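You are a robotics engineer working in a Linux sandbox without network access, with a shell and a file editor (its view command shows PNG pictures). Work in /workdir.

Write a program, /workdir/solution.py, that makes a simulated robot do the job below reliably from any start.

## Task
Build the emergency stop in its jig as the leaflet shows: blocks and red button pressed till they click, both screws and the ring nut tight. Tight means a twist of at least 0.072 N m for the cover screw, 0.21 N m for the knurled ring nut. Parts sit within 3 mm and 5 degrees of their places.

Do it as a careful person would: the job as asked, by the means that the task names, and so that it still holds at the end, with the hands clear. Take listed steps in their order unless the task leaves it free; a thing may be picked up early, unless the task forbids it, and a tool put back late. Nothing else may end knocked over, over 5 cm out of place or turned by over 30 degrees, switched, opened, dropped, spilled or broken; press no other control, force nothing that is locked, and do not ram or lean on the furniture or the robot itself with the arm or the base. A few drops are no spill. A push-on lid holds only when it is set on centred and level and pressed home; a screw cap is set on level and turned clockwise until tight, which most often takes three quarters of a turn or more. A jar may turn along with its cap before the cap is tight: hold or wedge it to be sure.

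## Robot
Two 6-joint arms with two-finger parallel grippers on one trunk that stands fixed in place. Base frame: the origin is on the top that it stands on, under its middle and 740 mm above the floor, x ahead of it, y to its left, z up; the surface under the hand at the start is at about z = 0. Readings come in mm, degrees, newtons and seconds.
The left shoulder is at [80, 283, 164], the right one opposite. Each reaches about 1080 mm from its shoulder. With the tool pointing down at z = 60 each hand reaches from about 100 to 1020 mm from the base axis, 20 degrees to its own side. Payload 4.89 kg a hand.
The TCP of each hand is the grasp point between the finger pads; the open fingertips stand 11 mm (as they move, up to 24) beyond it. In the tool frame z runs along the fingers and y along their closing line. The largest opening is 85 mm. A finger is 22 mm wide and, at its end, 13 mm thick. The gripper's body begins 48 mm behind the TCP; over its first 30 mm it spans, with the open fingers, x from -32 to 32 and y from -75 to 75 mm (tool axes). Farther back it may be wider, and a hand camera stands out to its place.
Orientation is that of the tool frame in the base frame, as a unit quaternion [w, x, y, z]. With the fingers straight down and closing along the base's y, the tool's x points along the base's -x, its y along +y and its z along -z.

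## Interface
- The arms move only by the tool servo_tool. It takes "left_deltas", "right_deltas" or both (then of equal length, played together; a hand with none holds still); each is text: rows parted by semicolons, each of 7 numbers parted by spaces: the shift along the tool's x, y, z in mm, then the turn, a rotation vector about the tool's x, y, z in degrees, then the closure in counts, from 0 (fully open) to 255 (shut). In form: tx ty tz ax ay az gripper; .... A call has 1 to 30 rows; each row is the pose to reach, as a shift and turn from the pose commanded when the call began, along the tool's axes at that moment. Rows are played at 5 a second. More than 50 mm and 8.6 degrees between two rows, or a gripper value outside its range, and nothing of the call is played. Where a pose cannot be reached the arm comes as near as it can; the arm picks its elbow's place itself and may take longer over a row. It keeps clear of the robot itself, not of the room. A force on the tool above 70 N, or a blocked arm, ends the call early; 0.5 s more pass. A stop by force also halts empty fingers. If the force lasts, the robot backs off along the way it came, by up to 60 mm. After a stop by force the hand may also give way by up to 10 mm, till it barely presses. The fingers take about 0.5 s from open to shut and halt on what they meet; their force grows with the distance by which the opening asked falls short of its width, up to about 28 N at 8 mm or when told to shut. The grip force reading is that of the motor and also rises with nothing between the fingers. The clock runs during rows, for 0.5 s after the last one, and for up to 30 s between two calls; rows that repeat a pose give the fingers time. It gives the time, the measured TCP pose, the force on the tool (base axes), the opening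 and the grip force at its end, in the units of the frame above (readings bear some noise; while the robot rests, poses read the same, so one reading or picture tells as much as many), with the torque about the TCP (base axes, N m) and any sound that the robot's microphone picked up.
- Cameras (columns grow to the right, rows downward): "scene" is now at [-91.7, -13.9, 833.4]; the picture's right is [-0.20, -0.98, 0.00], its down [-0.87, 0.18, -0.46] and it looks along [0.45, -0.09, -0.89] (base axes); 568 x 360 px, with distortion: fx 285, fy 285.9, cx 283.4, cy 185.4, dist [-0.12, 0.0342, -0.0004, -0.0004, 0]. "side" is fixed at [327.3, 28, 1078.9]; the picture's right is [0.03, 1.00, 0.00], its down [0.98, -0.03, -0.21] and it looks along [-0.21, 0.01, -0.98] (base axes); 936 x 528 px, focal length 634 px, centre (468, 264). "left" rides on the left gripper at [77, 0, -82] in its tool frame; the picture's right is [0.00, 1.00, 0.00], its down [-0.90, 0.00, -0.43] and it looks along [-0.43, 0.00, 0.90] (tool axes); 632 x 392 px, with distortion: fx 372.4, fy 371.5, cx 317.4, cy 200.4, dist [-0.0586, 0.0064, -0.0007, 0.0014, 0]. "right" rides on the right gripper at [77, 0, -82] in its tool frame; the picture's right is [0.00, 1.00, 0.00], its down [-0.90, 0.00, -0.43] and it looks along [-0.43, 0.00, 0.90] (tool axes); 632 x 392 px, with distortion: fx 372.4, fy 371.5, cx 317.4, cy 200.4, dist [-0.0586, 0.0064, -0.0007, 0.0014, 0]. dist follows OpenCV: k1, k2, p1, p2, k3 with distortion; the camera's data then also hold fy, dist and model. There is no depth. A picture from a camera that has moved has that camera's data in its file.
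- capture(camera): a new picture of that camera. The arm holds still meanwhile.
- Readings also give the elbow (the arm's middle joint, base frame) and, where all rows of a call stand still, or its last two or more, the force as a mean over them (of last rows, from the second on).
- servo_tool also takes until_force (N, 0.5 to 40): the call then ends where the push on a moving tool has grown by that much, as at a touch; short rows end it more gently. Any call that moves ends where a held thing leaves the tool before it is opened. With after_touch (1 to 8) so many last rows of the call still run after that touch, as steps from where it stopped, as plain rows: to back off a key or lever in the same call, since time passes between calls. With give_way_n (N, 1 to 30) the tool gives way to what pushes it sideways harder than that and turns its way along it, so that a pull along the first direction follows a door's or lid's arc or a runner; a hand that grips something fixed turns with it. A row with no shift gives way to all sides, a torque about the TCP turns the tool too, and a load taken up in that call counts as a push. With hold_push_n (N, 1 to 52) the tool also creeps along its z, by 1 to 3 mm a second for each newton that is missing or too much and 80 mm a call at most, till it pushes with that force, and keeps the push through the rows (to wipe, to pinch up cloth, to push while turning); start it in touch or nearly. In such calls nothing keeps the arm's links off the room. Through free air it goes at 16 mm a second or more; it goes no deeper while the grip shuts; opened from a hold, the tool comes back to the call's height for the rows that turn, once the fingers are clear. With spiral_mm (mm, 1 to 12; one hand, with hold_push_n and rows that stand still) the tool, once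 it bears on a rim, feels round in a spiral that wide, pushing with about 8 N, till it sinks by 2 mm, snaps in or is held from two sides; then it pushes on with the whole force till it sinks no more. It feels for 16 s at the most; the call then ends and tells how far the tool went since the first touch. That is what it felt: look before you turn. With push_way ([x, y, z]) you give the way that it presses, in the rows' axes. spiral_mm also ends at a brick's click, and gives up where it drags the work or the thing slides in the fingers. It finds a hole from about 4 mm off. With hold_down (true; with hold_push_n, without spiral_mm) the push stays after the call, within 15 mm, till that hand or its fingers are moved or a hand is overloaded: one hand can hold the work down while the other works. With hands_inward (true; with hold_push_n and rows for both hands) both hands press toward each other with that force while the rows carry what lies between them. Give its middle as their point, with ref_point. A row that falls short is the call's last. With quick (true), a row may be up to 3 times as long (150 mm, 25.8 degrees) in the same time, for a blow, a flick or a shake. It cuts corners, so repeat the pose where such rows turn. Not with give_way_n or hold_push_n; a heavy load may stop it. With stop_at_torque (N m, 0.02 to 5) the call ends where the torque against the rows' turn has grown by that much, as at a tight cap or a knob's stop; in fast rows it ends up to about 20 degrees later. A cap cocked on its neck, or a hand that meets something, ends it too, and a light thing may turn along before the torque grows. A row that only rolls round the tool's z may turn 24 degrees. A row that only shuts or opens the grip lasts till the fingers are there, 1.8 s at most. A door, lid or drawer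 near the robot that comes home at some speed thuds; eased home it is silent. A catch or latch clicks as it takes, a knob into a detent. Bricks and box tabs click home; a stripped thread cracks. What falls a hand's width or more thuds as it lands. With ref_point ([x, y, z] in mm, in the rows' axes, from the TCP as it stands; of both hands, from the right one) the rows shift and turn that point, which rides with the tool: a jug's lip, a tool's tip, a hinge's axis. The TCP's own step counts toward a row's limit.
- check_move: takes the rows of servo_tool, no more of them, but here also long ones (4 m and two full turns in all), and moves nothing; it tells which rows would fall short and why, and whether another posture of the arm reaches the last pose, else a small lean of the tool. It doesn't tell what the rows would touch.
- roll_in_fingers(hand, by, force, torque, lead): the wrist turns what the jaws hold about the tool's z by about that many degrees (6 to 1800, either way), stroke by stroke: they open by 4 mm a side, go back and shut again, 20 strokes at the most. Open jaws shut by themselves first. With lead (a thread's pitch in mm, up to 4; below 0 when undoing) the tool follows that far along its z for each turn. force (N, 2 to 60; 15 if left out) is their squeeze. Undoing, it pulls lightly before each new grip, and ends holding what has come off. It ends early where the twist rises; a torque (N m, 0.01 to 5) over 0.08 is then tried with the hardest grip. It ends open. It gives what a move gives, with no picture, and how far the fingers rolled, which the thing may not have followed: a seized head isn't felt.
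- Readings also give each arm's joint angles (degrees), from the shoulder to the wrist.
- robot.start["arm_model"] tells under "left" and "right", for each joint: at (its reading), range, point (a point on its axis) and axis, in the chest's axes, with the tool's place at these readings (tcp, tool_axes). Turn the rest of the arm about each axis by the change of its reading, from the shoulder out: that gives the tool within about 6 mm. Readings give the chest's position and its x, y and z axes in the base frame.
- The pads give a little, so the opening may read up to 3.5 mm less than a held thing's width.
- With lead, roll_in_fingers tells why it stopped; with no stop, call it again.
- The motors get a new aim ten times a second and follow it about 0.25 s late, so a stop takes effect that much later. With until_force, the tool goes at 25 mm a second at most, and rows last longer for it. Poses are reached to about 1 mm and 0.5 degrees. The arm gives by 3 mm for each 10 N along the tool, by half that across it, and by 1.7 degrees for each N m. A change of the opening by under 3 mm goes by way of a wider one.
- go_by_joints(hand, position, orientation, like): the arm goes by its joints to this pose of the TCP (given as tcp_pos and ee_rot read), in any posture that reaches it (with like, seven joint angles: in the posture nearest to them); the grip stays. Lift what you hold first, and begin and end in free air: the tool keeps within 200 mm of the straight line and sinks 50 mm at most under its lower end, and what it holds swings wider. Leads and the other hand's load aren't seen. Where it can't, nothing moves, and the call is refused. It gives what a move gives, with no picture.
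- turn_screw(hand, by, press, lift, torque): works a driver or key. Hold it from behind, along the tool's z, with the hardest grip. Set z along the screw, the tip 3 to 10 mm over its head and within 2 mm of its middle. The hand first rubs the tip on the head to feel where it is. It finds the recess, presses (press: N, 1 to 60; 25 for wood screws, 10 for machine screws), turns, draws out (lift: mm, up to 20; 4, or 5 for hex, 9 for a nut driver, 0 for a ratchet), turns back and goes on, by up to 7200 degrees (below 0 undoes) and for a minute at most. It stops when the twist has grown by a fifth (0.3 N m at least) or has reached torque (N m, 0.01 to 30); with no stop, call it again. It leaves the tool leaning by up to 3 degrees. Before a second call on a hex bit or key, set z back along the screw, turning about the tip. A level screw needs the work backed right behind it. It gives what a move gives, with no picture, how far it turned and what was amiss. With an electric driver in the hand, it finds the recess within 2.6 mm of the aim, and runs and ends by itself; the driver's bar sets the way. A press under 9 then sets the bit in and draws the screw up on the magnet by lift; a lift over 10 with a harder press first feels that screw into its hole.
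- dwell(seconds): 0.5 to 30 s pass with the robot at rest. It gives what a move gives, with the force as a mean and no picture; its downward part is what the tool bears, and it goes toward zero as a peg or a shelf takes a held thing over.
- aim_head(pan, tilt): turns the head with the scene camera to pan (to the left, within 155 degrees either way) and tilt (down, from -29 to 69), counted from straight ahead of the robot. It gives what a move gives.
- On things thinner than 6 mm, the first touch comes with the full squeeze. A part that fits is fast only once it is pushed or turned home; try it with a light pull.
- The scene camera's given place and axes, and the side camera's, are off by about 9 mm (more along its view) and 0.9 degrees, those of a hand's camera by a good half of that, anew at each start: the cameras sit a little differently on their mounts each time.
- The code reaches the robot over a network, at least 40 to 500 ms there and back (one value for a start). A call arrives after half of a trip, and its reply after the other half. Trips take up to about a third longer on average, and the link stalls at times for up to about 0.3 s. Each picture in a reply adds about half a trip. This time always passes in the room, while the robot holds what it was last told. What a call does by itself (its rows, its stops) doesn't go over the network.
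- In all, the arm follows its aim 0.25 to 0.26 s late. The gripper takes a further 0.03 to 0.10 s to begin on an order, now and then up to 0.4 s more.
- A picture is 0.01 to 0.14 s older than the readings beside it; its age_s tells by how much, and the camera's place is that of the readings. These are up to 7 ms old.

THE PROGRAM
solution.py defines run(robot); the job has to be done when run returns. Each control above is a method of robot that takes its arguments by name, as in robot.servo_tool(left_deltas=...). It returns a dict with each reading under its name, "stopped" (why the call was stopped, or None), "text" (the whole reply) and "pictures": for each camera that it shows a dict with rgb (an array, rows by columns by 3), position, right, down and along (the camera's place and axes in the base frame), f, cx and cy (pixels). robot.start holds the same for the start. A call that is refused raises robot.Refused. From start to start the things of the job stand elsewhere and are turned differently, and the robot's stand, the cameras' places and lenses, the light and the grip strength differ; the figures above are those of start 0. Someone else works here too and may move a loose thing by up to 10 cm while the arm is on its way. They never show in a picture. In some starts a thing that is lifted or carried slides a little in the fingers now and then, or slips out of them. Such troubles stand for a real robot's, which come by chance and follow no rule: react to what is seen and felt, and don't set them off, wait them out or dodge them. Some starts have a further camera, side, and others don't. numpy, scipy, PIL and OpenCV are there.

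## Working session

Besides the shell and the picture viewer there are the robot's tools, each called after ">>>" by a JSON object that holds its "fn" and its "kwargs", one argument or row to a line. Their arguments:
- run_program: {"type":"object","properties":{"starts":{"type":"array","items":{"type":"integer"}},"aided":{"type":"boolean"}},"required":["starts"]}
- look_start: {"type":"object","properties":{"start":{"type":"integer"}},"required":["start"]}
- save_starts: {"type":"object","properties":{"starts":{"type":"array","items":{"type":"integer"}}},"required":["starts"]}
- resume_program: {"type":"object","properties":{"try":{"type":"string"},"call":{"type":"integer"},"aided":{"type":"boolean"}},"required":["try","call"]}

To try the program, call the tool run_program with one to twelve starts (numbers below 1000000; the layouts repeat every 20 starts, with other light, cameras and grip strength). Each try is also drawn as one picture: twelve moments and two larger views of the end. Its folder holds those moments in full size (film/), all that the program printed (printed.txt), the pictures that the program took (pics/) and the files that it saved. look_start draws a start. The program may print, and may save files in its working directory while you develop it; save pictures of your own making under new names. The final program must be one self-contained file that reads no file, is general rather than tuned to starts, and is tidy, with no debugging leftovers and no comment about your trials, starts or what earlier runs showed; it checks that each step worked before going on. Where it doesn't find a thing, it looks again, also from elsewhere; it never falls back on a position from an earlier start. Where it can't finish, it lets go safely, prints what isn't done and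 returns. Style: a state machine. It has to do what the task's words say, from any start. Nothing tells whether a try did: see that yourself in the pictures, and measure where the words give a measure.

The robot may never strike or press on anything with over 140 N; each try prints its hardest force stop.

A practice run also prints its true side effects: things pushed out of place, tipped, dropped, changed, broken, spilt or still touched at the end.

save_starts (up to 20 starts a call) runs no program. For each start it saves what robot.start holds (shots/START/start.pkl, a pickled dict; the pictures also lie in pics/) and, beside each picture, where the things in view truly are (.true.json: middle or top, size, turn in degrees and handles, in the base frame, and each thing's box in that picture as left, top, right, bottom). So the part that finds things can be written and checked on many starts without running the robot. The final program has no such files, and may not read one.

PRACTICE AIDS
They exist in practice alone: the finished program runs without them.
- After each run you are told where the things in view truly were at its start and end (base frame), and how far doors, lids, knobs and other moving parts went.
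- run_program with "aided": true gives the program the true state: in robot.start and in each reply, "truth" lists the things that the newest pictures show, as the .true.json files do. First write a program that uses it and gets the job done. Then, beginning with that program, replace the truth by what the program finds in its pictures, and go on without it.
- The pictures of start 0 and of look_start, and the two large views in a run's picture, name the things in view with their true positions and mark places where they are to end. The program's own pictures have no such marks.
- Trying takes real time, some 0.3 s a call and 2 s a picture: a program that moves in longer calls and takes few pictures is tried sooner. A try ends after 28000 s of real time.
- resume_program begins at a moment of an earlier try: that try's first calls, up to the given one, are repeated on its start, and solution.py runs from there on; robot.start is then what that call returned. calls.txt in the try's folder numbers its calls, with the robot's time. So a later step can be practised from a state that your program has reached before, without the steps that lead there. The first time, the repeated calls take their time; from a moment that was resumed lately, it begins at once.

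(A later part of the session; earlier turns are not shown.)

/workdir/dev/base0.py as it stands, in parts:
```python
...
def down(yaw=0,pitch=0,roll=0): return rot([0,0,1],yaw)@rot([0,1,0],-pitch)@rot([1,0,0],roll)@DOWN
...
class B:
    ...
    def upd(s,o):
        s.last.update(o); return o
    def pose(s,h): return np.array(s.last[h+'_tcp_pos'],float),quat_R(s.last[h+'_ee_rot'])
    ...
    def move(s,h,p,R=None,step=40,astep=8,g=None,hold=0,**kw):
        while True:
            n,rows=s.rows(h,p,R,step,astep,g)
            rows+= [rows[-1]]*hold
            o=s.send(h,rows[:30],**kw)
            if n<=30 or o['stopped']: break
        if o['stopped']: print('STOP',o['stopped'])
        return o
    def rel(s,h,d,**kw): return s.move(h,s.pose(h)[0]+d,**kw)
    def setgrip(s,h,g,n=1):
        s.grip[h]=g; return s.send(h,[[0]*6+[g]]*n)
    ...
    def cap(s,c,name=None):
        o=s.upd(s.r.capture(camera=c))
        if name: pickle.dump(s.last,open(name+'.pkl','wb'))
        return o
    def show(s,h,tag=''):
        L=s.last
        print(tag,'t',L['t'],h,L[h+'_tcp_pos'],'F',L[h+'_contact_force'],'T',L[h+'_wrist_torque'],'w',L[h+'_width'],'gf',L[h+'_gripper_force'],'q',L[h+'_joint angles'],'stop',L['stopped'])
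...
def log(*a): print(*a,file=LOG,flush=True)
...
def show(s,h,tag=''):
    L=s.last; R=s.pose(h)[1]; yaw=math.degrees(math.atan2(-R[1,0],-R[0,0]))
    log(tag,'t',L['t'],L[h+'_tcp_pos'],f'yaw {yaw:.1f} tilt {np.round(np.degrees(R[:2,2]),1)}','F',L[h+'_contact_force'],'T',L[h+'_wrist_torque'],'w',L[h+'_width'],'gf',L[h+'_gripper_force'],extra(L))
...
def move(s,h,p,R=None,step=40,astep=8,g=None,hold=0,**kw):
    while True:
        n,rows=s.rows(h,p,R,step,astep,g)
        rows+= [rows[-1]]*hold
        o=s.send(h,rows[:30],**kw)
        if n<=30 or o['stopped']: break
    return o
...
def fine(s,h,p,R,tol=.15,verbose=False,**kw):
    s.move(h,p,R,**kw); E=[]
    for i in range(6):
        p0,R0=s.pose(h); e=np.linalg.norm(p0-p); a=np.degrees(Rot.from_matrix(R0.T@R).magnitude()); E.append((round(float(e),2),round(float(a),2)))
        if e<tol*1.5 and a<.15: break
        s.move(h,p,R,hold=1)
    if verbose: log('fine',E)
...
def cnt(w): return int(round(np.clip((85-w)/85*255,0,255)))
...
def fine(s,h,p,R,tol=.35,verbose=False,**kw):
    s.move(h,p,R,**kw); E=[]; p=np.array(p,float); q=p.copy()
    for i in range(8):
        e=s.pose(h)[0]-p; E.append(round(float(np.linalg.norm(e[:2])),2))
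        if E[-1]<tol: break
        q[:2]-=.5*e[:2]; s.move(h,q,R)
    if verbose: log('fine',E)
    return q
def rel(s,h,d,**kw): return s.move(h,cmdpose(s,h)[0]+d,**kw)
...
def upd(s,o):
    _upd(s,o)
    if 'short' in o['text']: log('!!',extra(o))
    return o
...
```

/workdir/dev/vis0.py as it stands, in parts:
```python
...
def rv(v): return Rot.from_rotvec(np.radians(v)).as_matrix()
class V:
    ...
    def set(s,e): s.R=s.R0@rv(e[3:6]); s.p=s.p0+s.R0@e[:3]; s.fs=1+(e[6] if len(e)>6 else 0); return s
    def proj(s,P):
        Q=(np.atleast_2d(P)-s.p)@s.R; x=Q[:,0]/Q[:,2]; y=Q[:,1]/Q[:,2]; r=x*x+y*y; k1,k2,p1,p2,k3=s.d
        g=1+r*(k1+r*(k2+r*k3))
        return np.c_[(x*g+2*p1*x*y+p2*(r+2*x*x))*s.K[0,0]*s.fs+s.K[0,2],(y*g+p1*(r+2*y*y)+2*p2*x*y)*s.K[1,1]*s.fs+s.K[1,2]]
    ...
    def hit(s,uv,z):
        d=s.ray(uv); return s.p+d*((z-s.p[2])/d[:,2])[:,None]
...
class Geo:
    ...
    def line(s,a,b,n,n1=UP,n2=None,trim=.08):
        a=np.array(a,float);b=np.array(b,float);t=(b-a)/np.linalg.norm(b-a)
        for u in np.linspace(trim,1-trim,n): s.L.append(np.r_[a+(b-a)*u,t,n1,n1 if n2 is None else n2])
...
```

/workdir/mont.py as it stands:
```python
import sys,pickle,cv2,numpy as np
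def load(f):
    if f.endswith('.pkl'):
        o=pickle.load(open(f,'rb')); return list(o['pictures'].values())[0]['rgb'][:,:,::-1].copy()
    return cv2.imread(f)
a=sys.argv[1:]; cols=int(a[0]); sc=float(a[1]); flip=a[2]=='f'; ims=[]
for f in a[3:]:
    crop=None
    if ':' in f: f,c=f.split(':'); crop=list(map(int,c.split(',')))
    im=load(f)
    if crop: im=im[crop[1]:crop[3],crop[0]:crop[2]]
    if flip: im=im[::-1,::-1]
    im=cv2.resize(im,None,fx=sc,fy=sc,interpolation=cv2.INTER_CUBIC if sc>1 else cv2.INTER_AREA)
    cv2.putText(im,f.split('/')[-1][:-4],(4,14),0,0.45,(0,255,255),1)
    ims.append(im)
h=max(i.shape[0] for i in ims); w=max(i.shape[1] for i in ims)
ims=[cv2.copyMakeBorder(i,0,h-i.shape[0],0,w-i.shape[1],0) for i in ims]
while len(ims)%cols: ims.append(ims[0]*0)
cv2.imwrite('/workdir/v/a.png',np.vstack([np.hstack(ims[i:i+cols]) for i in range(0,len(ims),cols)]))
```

View /workdir/v/a.png

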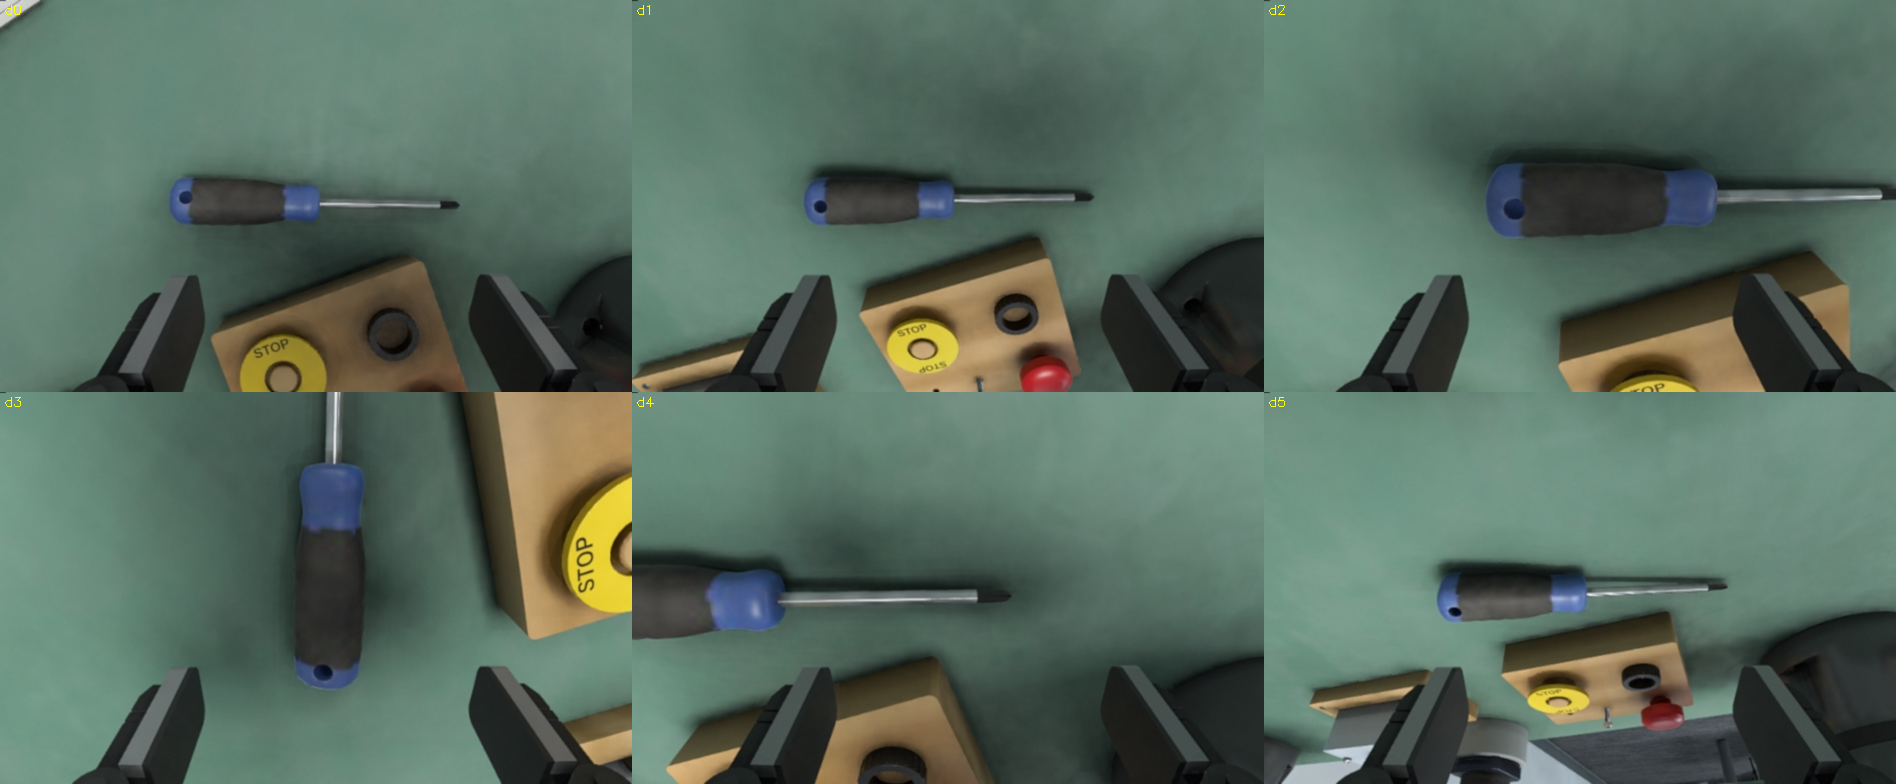

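```bash
cd /workdir && cat > t.py <<'EOF'
import sys; sys.path.insert(0,'dev')
from vis0 import *
e=np.load('dev/e_r4.npy'); print(e)
def strip(v,c,yaw,z,res=.2,w=230,h=50):
    xs=(np.arange(int(w/res))+.5)*res-w/2; ys=(np.arange(int(h/res))+.5)*res-h/2
    X,Y=np.meshgrid(xs,ys); P=np.c_[X.ravel(),-Y.ravel(),np.full(X.size,z)]@rv([0,0,yaw]).T+[c[0],c[1],0]
    uv=v.proj(P).astype(np.float32).reshape(*X.shape,2)
    im=cv2.remap(v.rgb[:,:,::-1],uv[...,0],uv[...,1],cv2.INTER_CUBIC)
    for g in range(-110,111,10):
        a=int((g+w/2)/res); cv2.line(im,(a,0),(a,12),(0,255,255),1); cv2.putText(im,str(g),(a-8,24),0,.35,(0,255,255),1)
    for g in range(-20,21,5):
        b=int((g+h/2)/res); cv2.line(im,(0,b),(12,b),(0,255,255),1)
    return im
ims=[strip(V(f'runs/015_start6/d{i}.pkl').set(e),(253,-224),-110,15) for i in (0,1,5,2)]
cv2.imwrite('v/a.png',np.vstack(ims))
EOF
python3 t.py
cat > dev/x1.py <<'EOF'
def frame(z,y):
    z=np.array(z,float); z/=np.linalg.norm(z); y=np.array(y,float); return np.array([np.cross(y,z),y,z]).T
def drv(o): return [t for t in o.get('truth',[]) if 'driver' in t['name']]
def run(robot):
    b=B(robot); h='right'; g='left'; b.grip[h]=cnt(55); b.grip[g]=cnt(55)
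    c=np.array([253,-224,15.]); d=np.array([math.cos(math.radians(-110)),math.sin(math.radians(-110)),0])
    p=c-d*(102-75)
    b.move(h,p+[0,0,100],down(-110)); b.show(h)
    b.move(h,[p[0],p[1],27],down(-110),step=20); b.show(h)
    b.setgrip(h,255,3); b.show(h,'grip')
    b.move(h,[p[0],p[1],60],down(-110),step=20); b.show(h); log(drv(b.cap(h,'h0')))
    b.move(h,[260,-100,200],down(-90)); b.show(h)
    b.move(h,[260,0,300],down(-90,45)); b.show(h); log(drv(b.cap('scene','h1')))
    b.cap(h,'h2')
    log(b.pose(g))
EOF
cat dev/base0.py dev/x1.py > solution.py; tail -3 runs/015_start6/calls.txt
```

```text
[-7.659 -1.021  1.52  -0.178  0.694  0.043]
247 407.8 s servo_tool
248 408.0 s capture
249 411.1 s servo_tool
```

View /workdir/v/a.png

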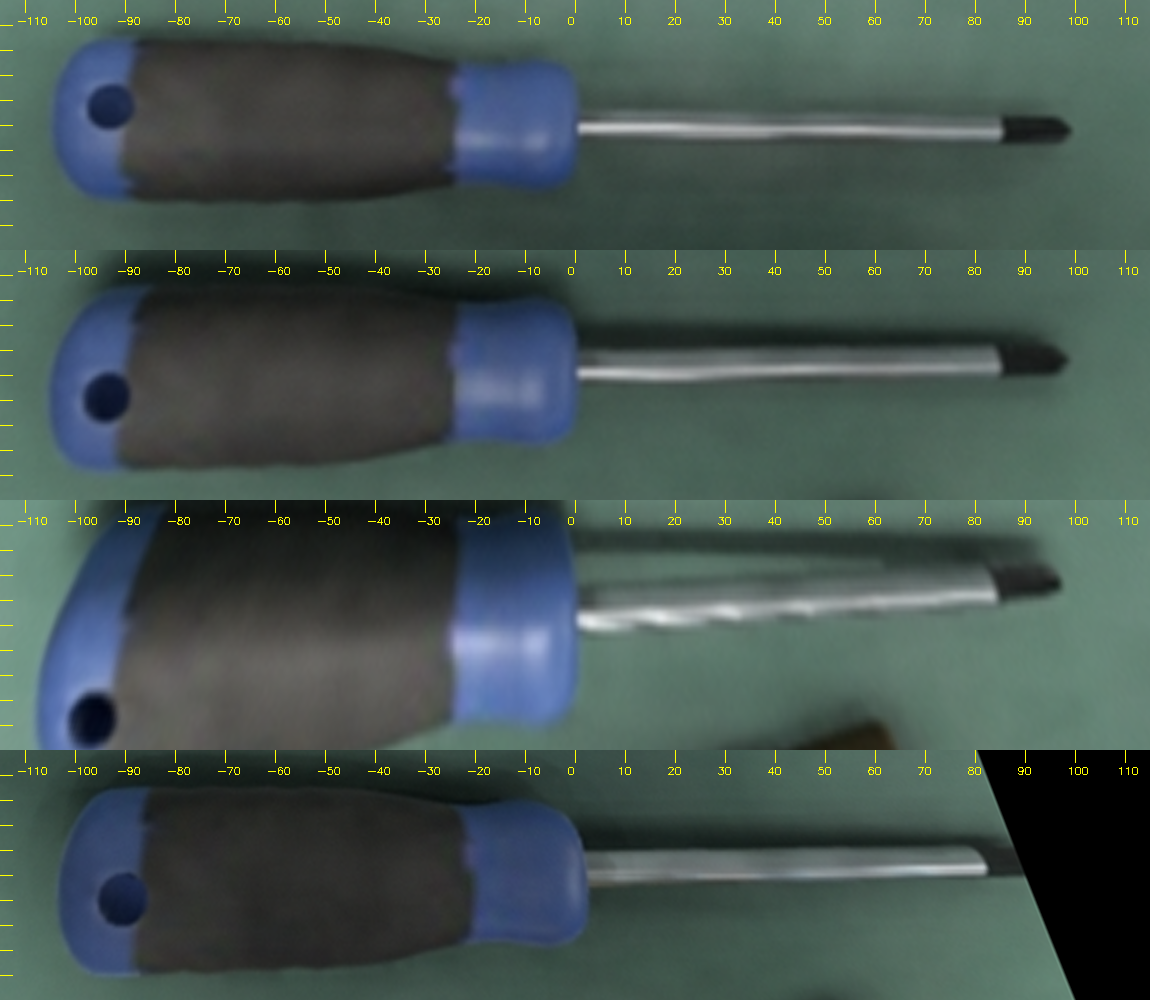

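```bash
cd /workdir && cat > dev/x1.py <<'EOF'
def drv(o): return [(t['centre'],t['yaw'],t['tilt'],t.get('handles')) for t in o.get('truth',[]) if 'driver' in t['name']]
def run(robot):
    b=B(robot); h='right'; g='left'; b.grip[h]=cnt(55); b.grip[g]=cnt(50)
    c=np.array([253,-224,15.]); d=np.array([math.cos(math.radians(-110)),math.sin(math.radians(-110)),0])
    p=c-d*40
    b.move(h,p+[0,0,100],down(70)); b.show(h)
    b.move(h,[p[0],p[1],27],down(70),step=20); b.show(h)
    b.setgrip(h,255,3); b.show(h,'grip')
    b.move(h,[p[0],p[1],60],down(70),step=20); b.show(h); log(drv(b.cap(h,'h0')))
    b.move(h,[260,-100,200],down(90)); b.show(h)
    RA=down(90,45); RB=down(-90,45); pA=np.array([260,0,250.])
    b.fine(h,pA,RA); b.show(h); log(drv(b.cap('scene','h1')))
    b.cap(h,'h2')
    axis=pA+RA[:,2]*12; u=RA[:,0]
    pB=axis-u*(17+23)
    b.move(g,[260,300,500],down(-90)); b.show(g)
    b.move(g,pB-u*80,RB); b.show(g); b.cap(g,'h3')
    b.move(g,pB,RB,step=15); b.fine(g,pB,RB); b.show(g); log(drv(b.cap(g,'h4'))); b.cap('scene','h5')
    b.setgrip(g,255,3); b.show(g,'grip'); b.show(h); log(drv(b.cap(g,'h6')))
    b.setgrip(h,cnt(55),3); b.show(g,'rel'); log(drv(b.cap(g,'h7')))
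    b.rel(h,-RA[:,2]*80); b.move(h,[300,-350,350],down(45)); b.show(h)
    b.move(g,[200,100,330],down(-90)); b.show(g); log(drv(b.cap(g,'h8')))
    b.move(g,[130,99,290],down(-90)); b.show(g); log(drv(b.cap(g,'h9')))
EOF
cat dev/base0.py dev/x1.py > solution.py
```

```text
(no output)
```

>>> {"fn": "resume_program", "kwargs": {
  "try": "015_start6",
  "call": 249,
  "aided": true
}}

```text
start 6: the program ran to its end; ended at 450 s after 35 calls; force stops 0; side effects: none; picture: runs/016_start6/film.png
truly, at the start (base frame, mm): switch cover middle [268.0, 245.0, 25.0], turned 172.0 degrees; legend ring middle [158.0, -165.0, 44.0], turned -90.0 degrees; contact block middle [226.0, 78.0, 21.0], turned -53.0 degrees; contact block middle [278.0, 158.0, 21.0], turned 64.0 degrees; terminal block middle [302.0, -1.0, 20.0], turned -77.0 degrees; knurled ring nut middle [157.0, -239.0, 36.0], turned 103.0 degrees; mushroom button middle [95.0, -245.0, 38.0], turned 90.0 degrees; leaflet middle [514.0, 145.0, 133.0], turned -77.0 degrees; cross screwdriver middle [253.0, -224.0, 15.0], turned -110.0 degrees; switch case middle [130.0, 49.0, 20.0], turned -90.0 degrees
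truly, at the end (base frame, mm): switch cover middle [130.0, 50.0, 55.0], turned -90.0 degrees; legend ring middle [158.0, -165.0, 44.0], turned -90.0 degrees; cover screw middle [130.0, 99.0, 46.0], turned 92.0 degrees; knurled ring nut middle [157.0, -239.0, 36.0], turned 103.0 degrees; mushroom button middle [95.0, -245.0, 38.0], turned 90.0 degrees; switch case middle [130.0, 49.0, 20.0], turned -90.0 degrees; cross screwdriver middle [266.0, -69.0, 15.0], turned -80.0 degrees; leaflet middle [514.0, 145.0, 133.0], turned -77.0 degrees
```

```bash
cd /workdir && cat runs/016_start6/log.txt | cut -c1-400; python3 mont.py 3 1 n runs/016_start6/h[0234-9].pkl; tail -2 runs/016_start6/calls.txt
```

```text
 t 412.6 [267.3, -186.3, 114.2] yaw 70.3 tilt [-0.1  0.2] F [-0.3, -0.3, -0.6] T [0.03, 0.02, 0.03] w 55.0 gf 0.0 
 t 414.3 [265.5, -186.6, 27.1] yaw 70.3 tilt [-0.2  0. ] F [0.9, -1.1, 0.0] T [-0.01, 0.07, -0.01] w 55.0 gf 0.0 
grip t 415.8 [265.5, -186.8, 27.1] yaw 70.3 tilt [0.  0.2] F [-0.7, -0.2, 0.3] T [0.04, 0.03, 0.03] w 33.0 gf 31.0 
 t 416.9 [267.0, -185.3, 59.0] yaw 69.9 tilt [0.1 0.1] F [-0.3, -0.1, -0.1] T [0.06, -0.01, -0.02] w 33.0 gf 30.8 
[([254.0, -223.0, 48.0], -110.0, 0, [[273.0, -170.0, 47.0]])]
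 t 419.0 [260.2, -100.2, 198.8] yaw 89.8 tilt [0.  0.2] F [0.5, 0.1, -0.4] T [-0.03, 0.01, 0.01] w 0.0 gf 24.1 
 t 428.1 [260.1, 0.7, 249.5] yaw 90.0 tilt [ 0.1 40.6] F [0.5, -1.0, -0.1] T [-0.03, 0.01, 0.0] w 0.0 gf 24.9 
[([266.0, -69.0, 15.0], -80.0, 22, [[256.0, -13.0, 15.0]])]
 t 431.8 [258.6, 301.1, 499.4] yaw -90.2 tilt [-0.  -0.2] F [-0.4, -0.8, -0.2] T [-0.02, -0.04, 0.0] w 50.4 gf 0.1 
 t 434.0 [260.3, 93.4, 324.5] yaw -90.1 tilt [ -0.1 -40.4] F [-0.5, -0.4, -0.7] T [-0.03, -0.02, -0.01] w 50.4 gf 0.0 
 t 438.0 [260.1, 36.8, 269.3] yaw -89.9 tilt [  0.  -40.4] F [-0.6, -0.7, 1.2] T [0.0, -0.01, 0.0] w 50.4 gf 0.1 
[([266.0, -69.0, 15.0], -80.0, 22, [[256.0, -13.0, 15.0]])]
grip t 440.2 [260.0, 37.0, 269.1] yaw -89.9 tilt [  0.1 -40.7] F [0.1, 0.0, -0.6] T [0.02, 0.0, -0.02] w 0.1 gf 25.6 
 t 440.2 [260.1, 0.7, 249.5] yaw 90.0 tilt [ 0.1 40.6] F [-0.5, -0.6, -0.6] T [0.0, -0.02, 0.04] w 0.0 gf 24.9 
[([266.0, -69.0, 15.0], -80.0, 22, [[256.0, -13.0, 15.0]])]
rel t 442.3 [260.0, 37.0, 269.1] yaw -89.9 tilt [  0.1 -40.7] F [-0.4, 0.2, 1.1] T [0.03, -0.01, 0.01] w 0.1 gf 25.0 
[([266.0, -69.0, 15.0], -80.0, 22, [[256.0, -13.0, 15.0]])]
 t 446.2 [300.0, -350.1, 349.8] yaw 44.8 tilt [0. 0.] F [-0.2, -0.3, 0.2] T [0.03, 0.01, 0.03] w 54.7 gf 0.1 
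 t 448.1 [199.7, 99.1, 330.3] yaw -89.8 tilt [ 0.3 -0.2] F [-0.5, -1.2, -0.6] T [-0.05, 0.0, -0.02] w 0.1 gf 24.8 
[([266.0, -69.0, 15.0], -80.0, 22, [[256.0, -13.0, 15.0]])]
 t 449.7 [128.7, 99.7, 289.6] yaw -89.7 tilt [-0.   0.2] F [0.2, 0.3, 0.5] T [-0.01, 0.01, -0.02] w 0.1 gf 25.3 
[([266.0, -69.0, 15.0], -80.0, 22, [[256.0, -13.0, 15.0]])]
283 449.7 s servo_tool
284 449.9 s capture
```

View /workdir/v/a.png

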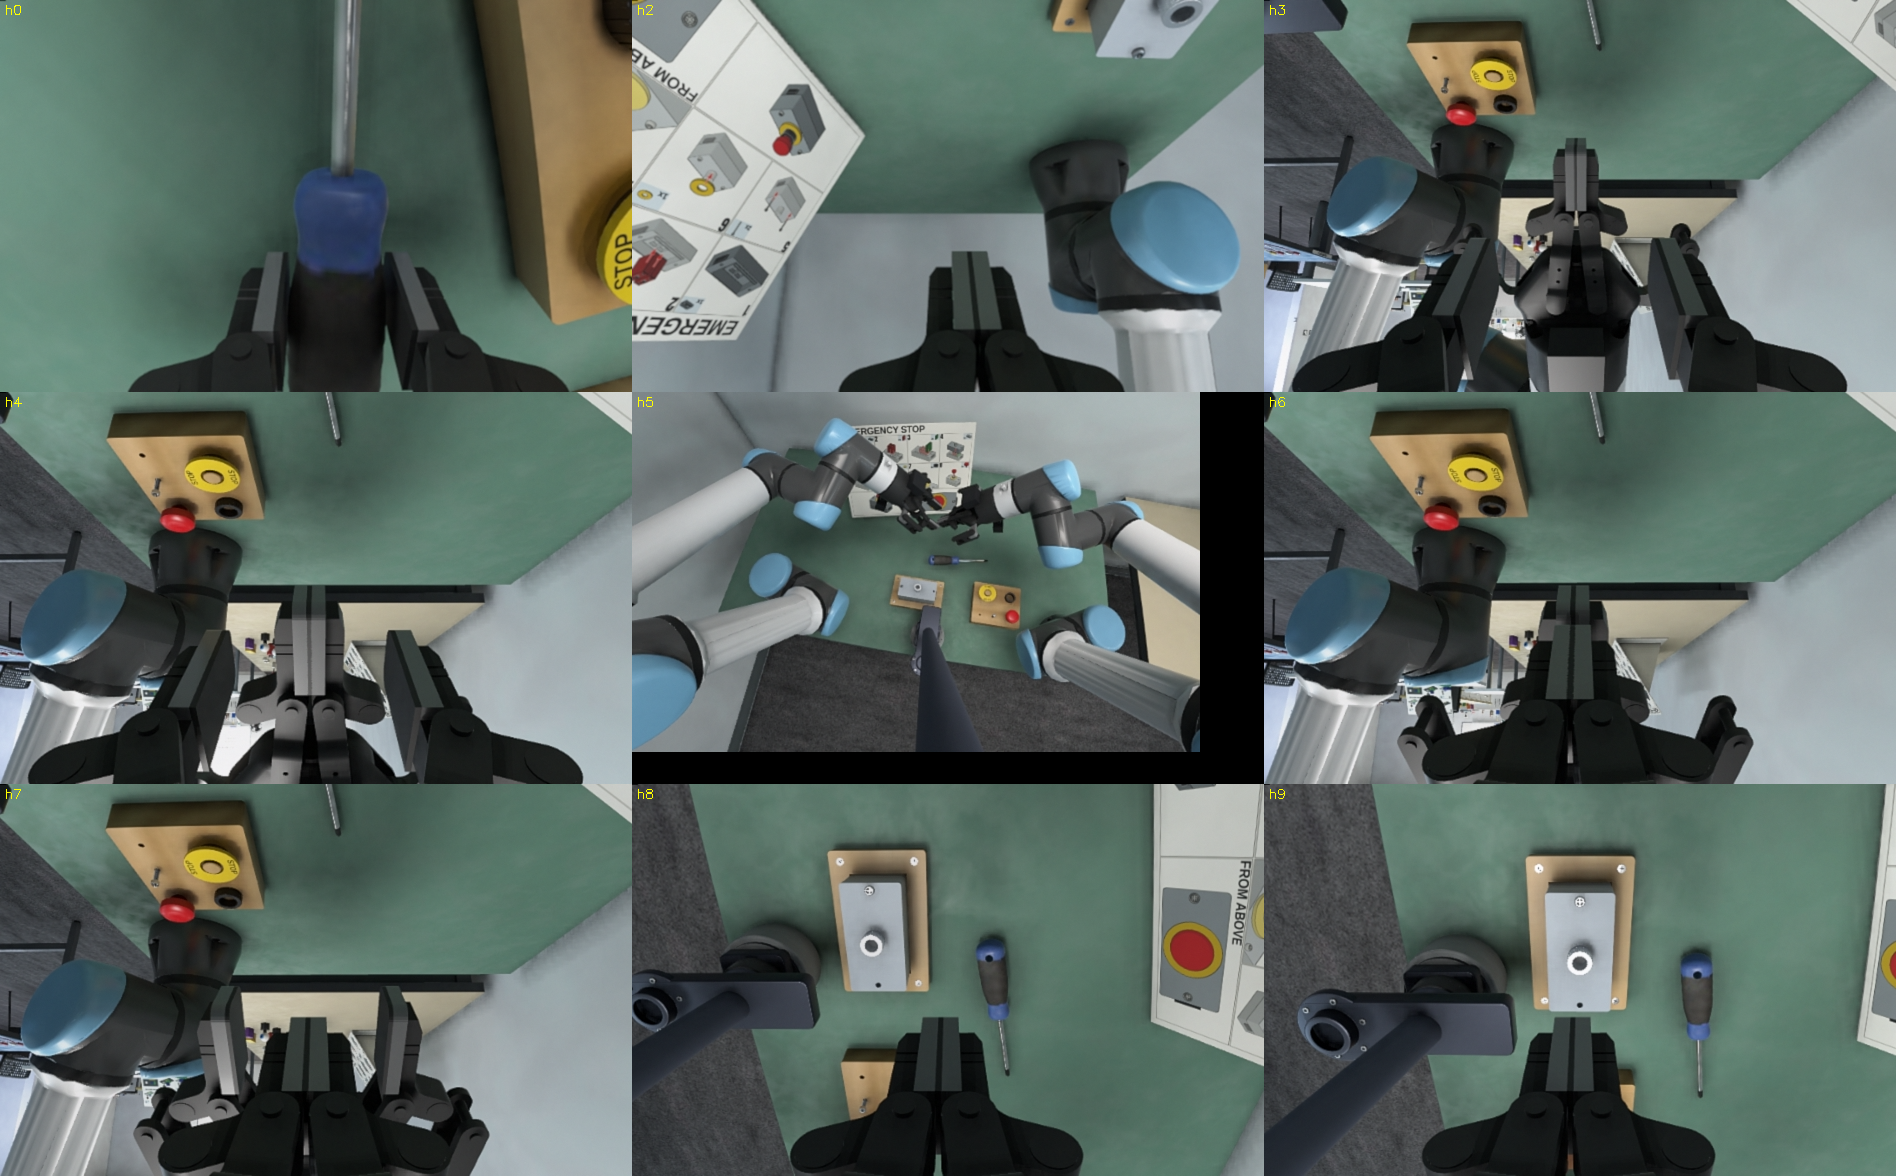

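```bash
cd /workdir && cat runs/016_start6/printed.txt | tail; cat > dev/x1.py <<'EOF'
def drv(o): return [(t['centre'],t['yaw'],t['tilt'],t.get('handles')) for t in o.get('truth',[]) if 'driver' in t['name']]
def run(robot):
    b=B(robot); h='right'; g='left'; b.grip[h]=cnt(55); b.grip[g]=cnt(50)
    c=np.array([253,-224,15.]); d=np.array([math.cos(math.radians(-110)),math.sin(math.radians(-110)),0])
    p=c-d*40
    b.move(h,p+[0,0,100],down(70)); b.show(h)
    b.move(h,[p[0],p[1],27],down(70),step=20); b.show(h)
    b.setgrip(h,255,3); b.show(h,'grip')
    b.move(h,[p[0],p[1],60],down(70),step=20); b.show(h); log(drv(b.cap(h,'h0')))
    p0=np.array([p[0],p[1],60]); p1=np.array([260,-100,200])
    for i in range(1,7):
        b.move(h,p0+(p1-p0)*i/6,down(70+20*i/6)); b.show(h); log(drv(b.cap(h,f'h{i}')))
    for i in range(3):
        b.upd(robot.dwell(seconds=5)); b.show(h); log(drv(b.cap(h)))
EOF
cat dev/base0.py dev/x1.py > solution.py
```

```text
(no output)
```

>>> {"fn": "resume_program", "kwargs": {
  "try": "015_start6",
  "call": 249,
  "aided": true
}}

```text
start 6: the program ran to its end; ended at 442 s after 23 calls; force stops 0; side effects: sb driver is still touched; picture: runs/017_start6/film.png
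truly, at the start (base frame, mm): switch cover middle [268.0, 245.0, 25.0], turned 172.0 degrees; legend ring middle [158.0, -165.0, 44.0], turned -90.0 degrees; contact block middle [226.0, 78.0, 21.0], turned -53.0 degrees; contact block middle [278.0, 158.0, 21.0], turned 64.0 degrees; terminal block middle [302.0, -1.0, 20.0], turned -77.0 degrees; knurled ring nut middle [157.0, -239.0, 36.0], turned 103.0 degrees; mushroom button middle [95.0, -245.0, 38.0], turned 90.0 degrees; leaflet middle [514.0, 145.0, 133.0], turned -77.0 degrees; cross screwdriver middle [253.0, -224.0, 15.0], turned -110.0 degrees; switch case middle [130.0, 49.0, 20.0], turned -90.0 degrees
truly, at the end (base frame, mm): switch cover middle [130.0, 50.0, 55.0], turned -90.0 degrees; legend ring middle [158.0, -165.0, 44.0], turned -90.0 degrees; cover screw middle [90.0, -190.0, 27.0], turned 90.0 degrees; knurled ring nut middle [157.0, -239.0, 36.0], turned 103.0 degrees; mushroom button middle [95.0, -245.0, 38.0], turned 90.0 degrees; cross screwdriver middle [258.0, -140.0, 188.0], turned -90.0 degrees; switch case middle [130.0, 49.0, 20.0], turned -90.0 degrees; leaflet middle [514.0, 145.0, 133.0], turned -77.0 degrees
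```

```bash
cd /workdir && cat runs/017_start6/log.txt | cut -c1-400; python3 mont.py 3 .7 n runs/017_start6/h[1-6].pkl; tail -2 runs/017_start6/calls.txt
```

```text
 t 412.6 [267.3, -186.3, 114.2] yaw 70.3 tilt [-0.1  0.2] F [-0.3, -0.3, -0.6] T [0.03, 0.02, 0.03] w 55.0 gf 0.0 
 t 414.3 [265.5, -186.6, 27.1] yaw 70.3 tilt [-0.2  0. ] F [0.9, -1.1, 0.0] T [-0.01, 0.07, -0.01] w 55.0 gf 0.0 
grip t 415.8 [265.5, -186.8, 27.1] yaw 70.3 tilt [0.  0.2] F [-0.7, -0.2, 0.3] T [0.04, 0.03, 0.03] w 33.0 gf 31.0 
 t 416.9 [267.0, -185.3, 59.0] yaw 69.9 tilt [0.1 0.1] F [-0.3, -0.1, -0.1] T [0.06, -0.01, -0.02] w 33.0 gf 30.8 
[([254.0, -223.0, 48.0], -110.0, 0, [[273.0, -170.0, 47.0]])]
 t 418.0 [265.5, -171.3, 83.4] yaw 73.2 tilt [-0.3  0. ] F [0.5, 0.0, -1.0] T [0.0, 0.01, 0.01] w 33.0 gf 30.5 
[([254.0, -210.0, 72.0], -107.0, 0, [[270.0, -156.0, 71.0]])]
 t 419.2 [264.3, -157.2, 107.0] yaw 76.6 tilt [-0.2  0. ] F [0.5, 1.0, -0.9] T [-0.01, -0.01, 0.0] w 33.0 gf 31.2 
[([255.0, -196.0, 95.0], -103.0, 0, [[268.0, -141.0, 95.0]])]
 t 420.4 [263.1, -143.0, 129.5] yaw 80.0 tilt [0. 0.] F [1.1, -0.3, -1.0] T [0.06, 0.0, -0.01] w 33.0 gf 31.0 
[([256.0, -183.0, 118.0], -100.0, 0, [[266.0, -127.0, 118.0]])]
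 t 421.6 [262.0, -127.7, 152.3] yaw 83.1 tilt [-0.2  0. ] F [-0.6, -0.1, -1.0] T [0.02, 0.0, -0.01] w 33.0 gf 31.1 
[([257.0, -168.0, 141.0], -97.0, 0, [[264.0, -112.0, 140.0]])]
 t 422.7 [259.7, -113.7, 176.0] yaw 86.7 tilt [ 0.1 -0.4] F [1.2, 0.2, -1.4] T [0.04, -0.01, 0.03] w 33.0 gf 30.7 
[([258.0, -154.0, 165.0], -93.0, 0, [[261.0, -97.0, 164.0]])]
 t 424.1 [257.9, -99.5, 200.0] yaw 90.2 tilt [0.1 0.2] F [0.0, 0.2, -0.7] T [0.05, 0.04, 0.04] w 33.0 gf 31.0 
[([258.0, -140.0, 189.0], -90.0, 0, [[258.0, -83.0, 188.0]])]
 t 430.0 [257.9, -99.5, 200.0] yaw 90.0 tilt [ 0. -0.] F [-0.1, -0.4, -1.7] T [0.04, 0.0, -0.05] w 33.0 gf 31.0 
[([258.0, -140.0, 188.0], -90.0, 1, [[258.0, -83.0, 188.0]])]
 t 436.0 [257.9, -99.5, 200.0] yaw 90.0 tilt [ 0. -0.] F [0.6, -0.2, 0.0] T [0.02, 0.0, -0.02] w 33.0 gf 30.6 
[([258.0, -140.0, 188.0], -90.0, 1, [[258.0, -83.0, 188.0]])]
 t 441.9 [257.9, -99.5, 200.0] yaw 90.0 tilt [ 0. -0.] F [0.2, 0.3, -1.0] T [0.02, -0.02, 0.01] w 33.0 gf 30.8 
[([258.0, -140.0, 188.0], -90.0, 1, [[258.0, -83.0, 188.0]])]
271 441.9 s dwell
272 442.1 s capture
```

View /workdir/v/a.png

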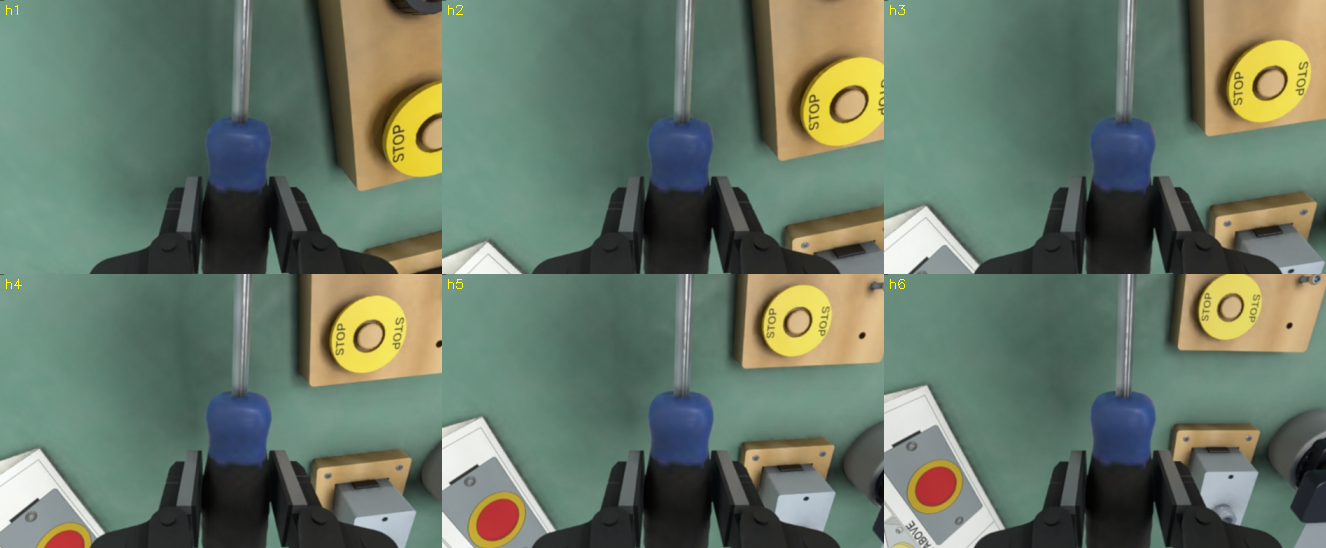

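```bash
cd /workdir && cat > dev/x1.py <<'EOF'
def drv(o): return [(t['centre'],t['yaw'],t['tilt'],t.get('handles')) for t in o.get('truth',[]) if 'driver' in t['name']]
def run(robot):
    b=B(robot); h='right'; g='left'; b.grip[h]=255; b.grip[g]=cnt(50)
    RA=down(90,45); RB=down(-90,45); pA=np.array([260,0,180.])
    b.fine(h,pA,RA); b.show(h); log(drv(b.cap('scene','h1')))
    b.cap(h,'h2')
    axis=pA+RA[:,2]*11.5; u=RA[:,0]
    pB=axis-u*(17+23)
    b.move(g,[260,300,500],down(-90)); b.show(g)
    b.move(g,pB-u*80,RB); b.show(g); b.cap(g,'h3')
    b.move(g,pB,RB,step=15); b.fine(g,pB,RB); b.show(g); log(drv(b.cap(g,'h4'))); b.cap('scene','h5')
    b.setgrip(g,255,3); b.show(g,'grip'); b.show(h); log(drv(b.cap(g,'h6')))
    b.setgrip(h,cnt(55),3); b.show(g,'rel'); log(drv(b.cap(g,'h7')))
    b.rel(h,-RA[:,2]*80); b.move(h,[300,-350,350],down(45)); b.show(h)
    b.move(g,[200,100,290],down(-90)); b.show(g); log(drv(b.cap(g,'h8')))
    b.move(g,[130,99,280],down(-90)); b.show(g); log(drv(b.cap(g,'h9')))
EOF
cat dev/base0.py dev/x1.py > solution.py
```

```text
(no output)
```

>>> {"fn": "resume_program", "kwargs": {
  "try": "017_start6",
  "call": 272,
  "aided": true
}}

```text
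start 6: the program ran to its end; ended at 479 s after 36 calls; force stops 0; side effects: sb driver is still touched; picture: runs/018_start6/film.png
truly, at the start (base frame, mm): switch cover middle [268.0, 245.0, 25.0], turned 172.0 degrees; legend ring middle [158.0, -165.0, 44.0], turned -90.0 degrees; contact block middle [226.0, 78.0, 21.0], turned -53.0 degrees; contact block middle [278.0, 158.0, 21.0], turned 64.0 degrees; terminal block middle [302.0, -1.0, 20.0], turned -77.0 degrees; knurled ring nut middle [157.0, -239.0, 36.0], turned 103.0 degrees; mushroom button middle [95.0, -245.0, 38.0], turned 90.0 degrees; leaflet middle [514.0, 145.0, 133.0], turned -77.0 degrees; cross screwdriver middle [253.0, -224.0, 15.0], turned -110.0 degrees; switch case middle [130.0, 49.0, 20.0], turned -90.0 degrees
truly, at the end (base frame, mm): switch cover middle [130.0, 50.0, 55.0], turned -90.0 degrees; legend ring middle [158.0, -165.0, 44.0], turned -90.0 degrees; cover screw middle [130.0, 99.0, 46.0], turned 92.0 degrees; knurled ring nut middle [157.0, -239.0, 36.0], turned 103.0 degrees; mushroom button middle [95.0, -245.0, 38.0], turned 90.0 degrees; cross screwdriver middle [130.0, 100.0, 199.0], turned 104.0 degrees; switch case middle [130.0, 49.0, 20.0], turned -90.0 degrees; leaflet middle [514.0, 145.0, 133.0], turned -77.0 degrees
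```

```bash
cd /workdir && cat runs/018_start6/log.txt | cut -c1-400; python3 mont.py 3 1 n runs/018_start6/h[1-9].pkl; tail -2 runs/018_start6/calls.txt
```

```text
 t 451.5 [260.4, 0.8, 179.2] yaw 89.7 tilt [-0.3 40.4] F [0.1, -0.2, -0.4] T [0.01, -0.02, -0.03] w 32.9 gf 31.1 
[([260.0, -19.0, 142.0], -90.0, 46, [[261.0, 21.0, 182.0]])]
 t 455.3 [260.2, 299.8, 500.0] yaw -90.0 tilt [ 0.  -0.2] F [-0.1, -0.2, 0.2] T [0.0, 0.0, 0.02] w 50.5 gf 0.0 
 t 457.6 [262.2, 93.6, 254.3] yaw -90.3 tilt [ -0.1 -40.4] F [-0.5, 0.1, -0.5] T [0.01, 0.04, 0.01] w 50.5 gf 0.1 
 t 468.0 [259.5, 36.1, 200.4] yaw -89.6 tilt [  0.  -40.5] F [0.2, 0.2, -0.2] T [-0.01, -0.03, 0.0] w 50.5 gf 0.1 
[([260.0, -19.0, 142.0], -90.0, 46, [[261.0, 21.0, 182.0]])]
grip t 470.1 [260.0, 37.1, 200.9] yaw -90.2 tilt [  0.2 -40.5] F [-0.4, 1.4, 0.8] T [0.0, -0.05, -0.02] w 33.9 gf 30.6 
 t 470.1 [259.9, 0.5, 179.5] yaw 89.6 tilt [-0.4 40.4] F [0.9, -1.5, -1.8] T [-0.01, 0.08, 0.03] w 32.9 gf 31.2 
[([260.0, -19.0, 142.0], -90.0, 46, [[260.0, 20.0, 182.0]])]
rel t 471.9 [260.0, 36.8, 200.4] yaw -90.0 tilt [  0.2 -40.5] F [0.5, 0.3, 0.1] T [0.05, -0.02, 0.05] w 33.9 gf 31.0 
[([260.0, -19.0, 141.0], -90.0, 47, [[260.0, 20.0, 182.0]])]
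 t 475.8 [299.3, -351.0, 349.7] yaw 44.8 tilt [0.1 0.7] F [-0.1, 0.3, -0.6] T [0.03, 0.01, 0.0] w 55.6 gf 0.1 
 t 477.7 [199.8, 100.6, 289.6] yaw -90.0 tilt [0.3 0.2] F [-0.5, 0.2, -0.4] T [0.01, -0.01, 0.0] w 33.9 gf 30.4 
[([200.0, 103.0, 208.0], 95.0, 92, [[200.0, 102.0, 264.0]])]
 t 479.1 [130.4, 97.9, 280.8] yaw -90.0 tilt [0.2 0. ] F [0.3, 0.7, -0.6] T [-0.01, 0.07, -0.01] w 33.9 gf 30.5 
[([130.0, 100.0, 199.0], 104.0, 92, [[130.0, 99.0, 255.0]])]
307 479.1 s servo_tool
308 479.3 s capture
```

View /workdir/v/a.png

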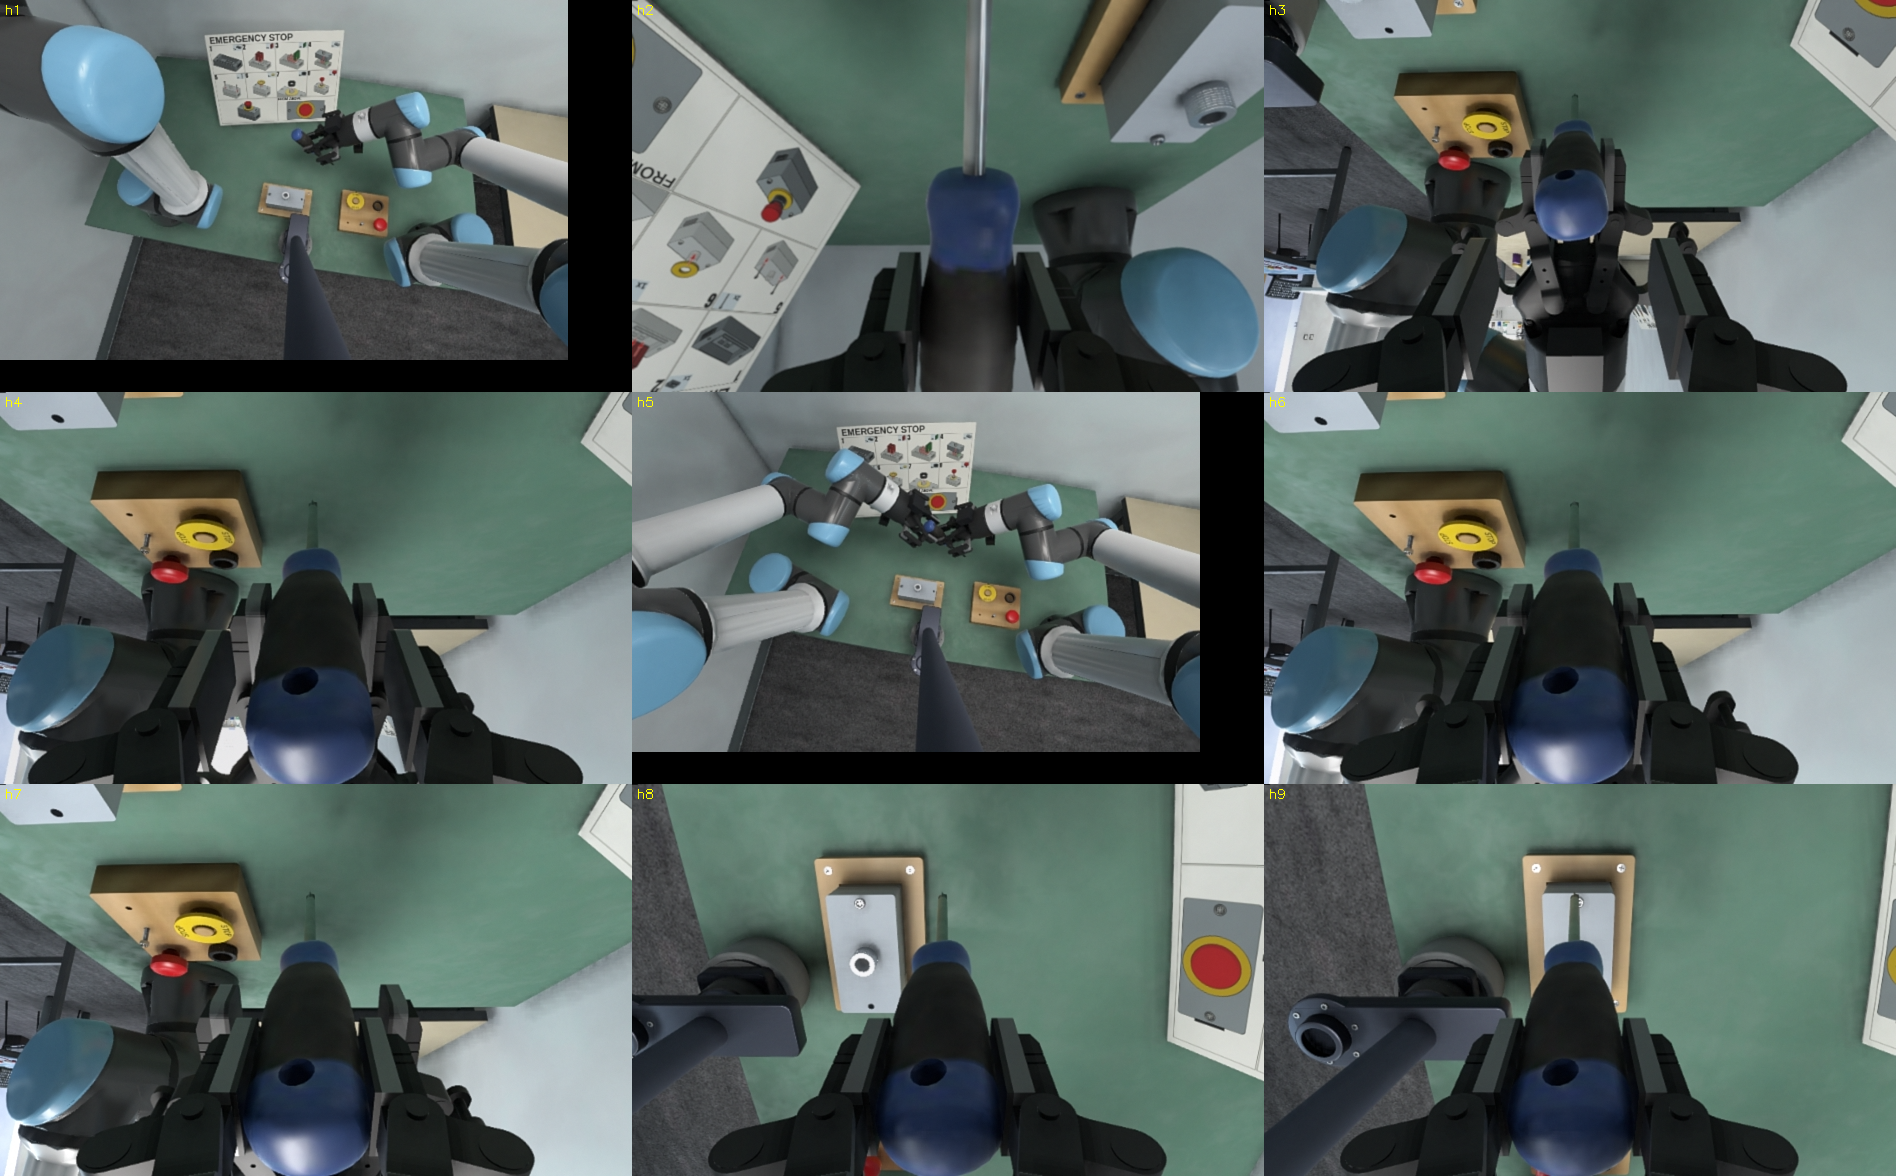

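```bash
cd /workdir && python3 mont.py 2 6 n runs/018_start6/h8.pkl:270,80,360,170 runs/018_start6/h9.pkl:270,80,360,170; cat > t.py <<'EOF'
import sys; sys.path.insert(0,'dev')
from vis0 import *
for n in('h8','h9'):
    v=V(f'runs/018_start6/{n}.pkl'); print(v.o['left_tcp_pos'],v.p, v.proj([[130,99,68],[130,50,80],[130,1,64],[62+30,118,18]]))
    print(v.hit([[311,109]],v.o['left_tcp_pos'][2]-182))
EOF
python3 t.py
```

```text
[199.8, 100.6, 289.6] [199.5 177.4 370.5] [[231.752 129.583]
 [234.361 189.469]
 [242.618 229.887]
 [200.401  96.263]]
[[196.243 123.786 107.6  ]]
[130.4, 97.9, 280.8] [129.9 175.  360.8] [[317.197 128.749]
 [317.169 190.739]
 [317.158 232.196]
 [275.071  94.1  ]]
[[125.642 121.108  98.8  ]]
```

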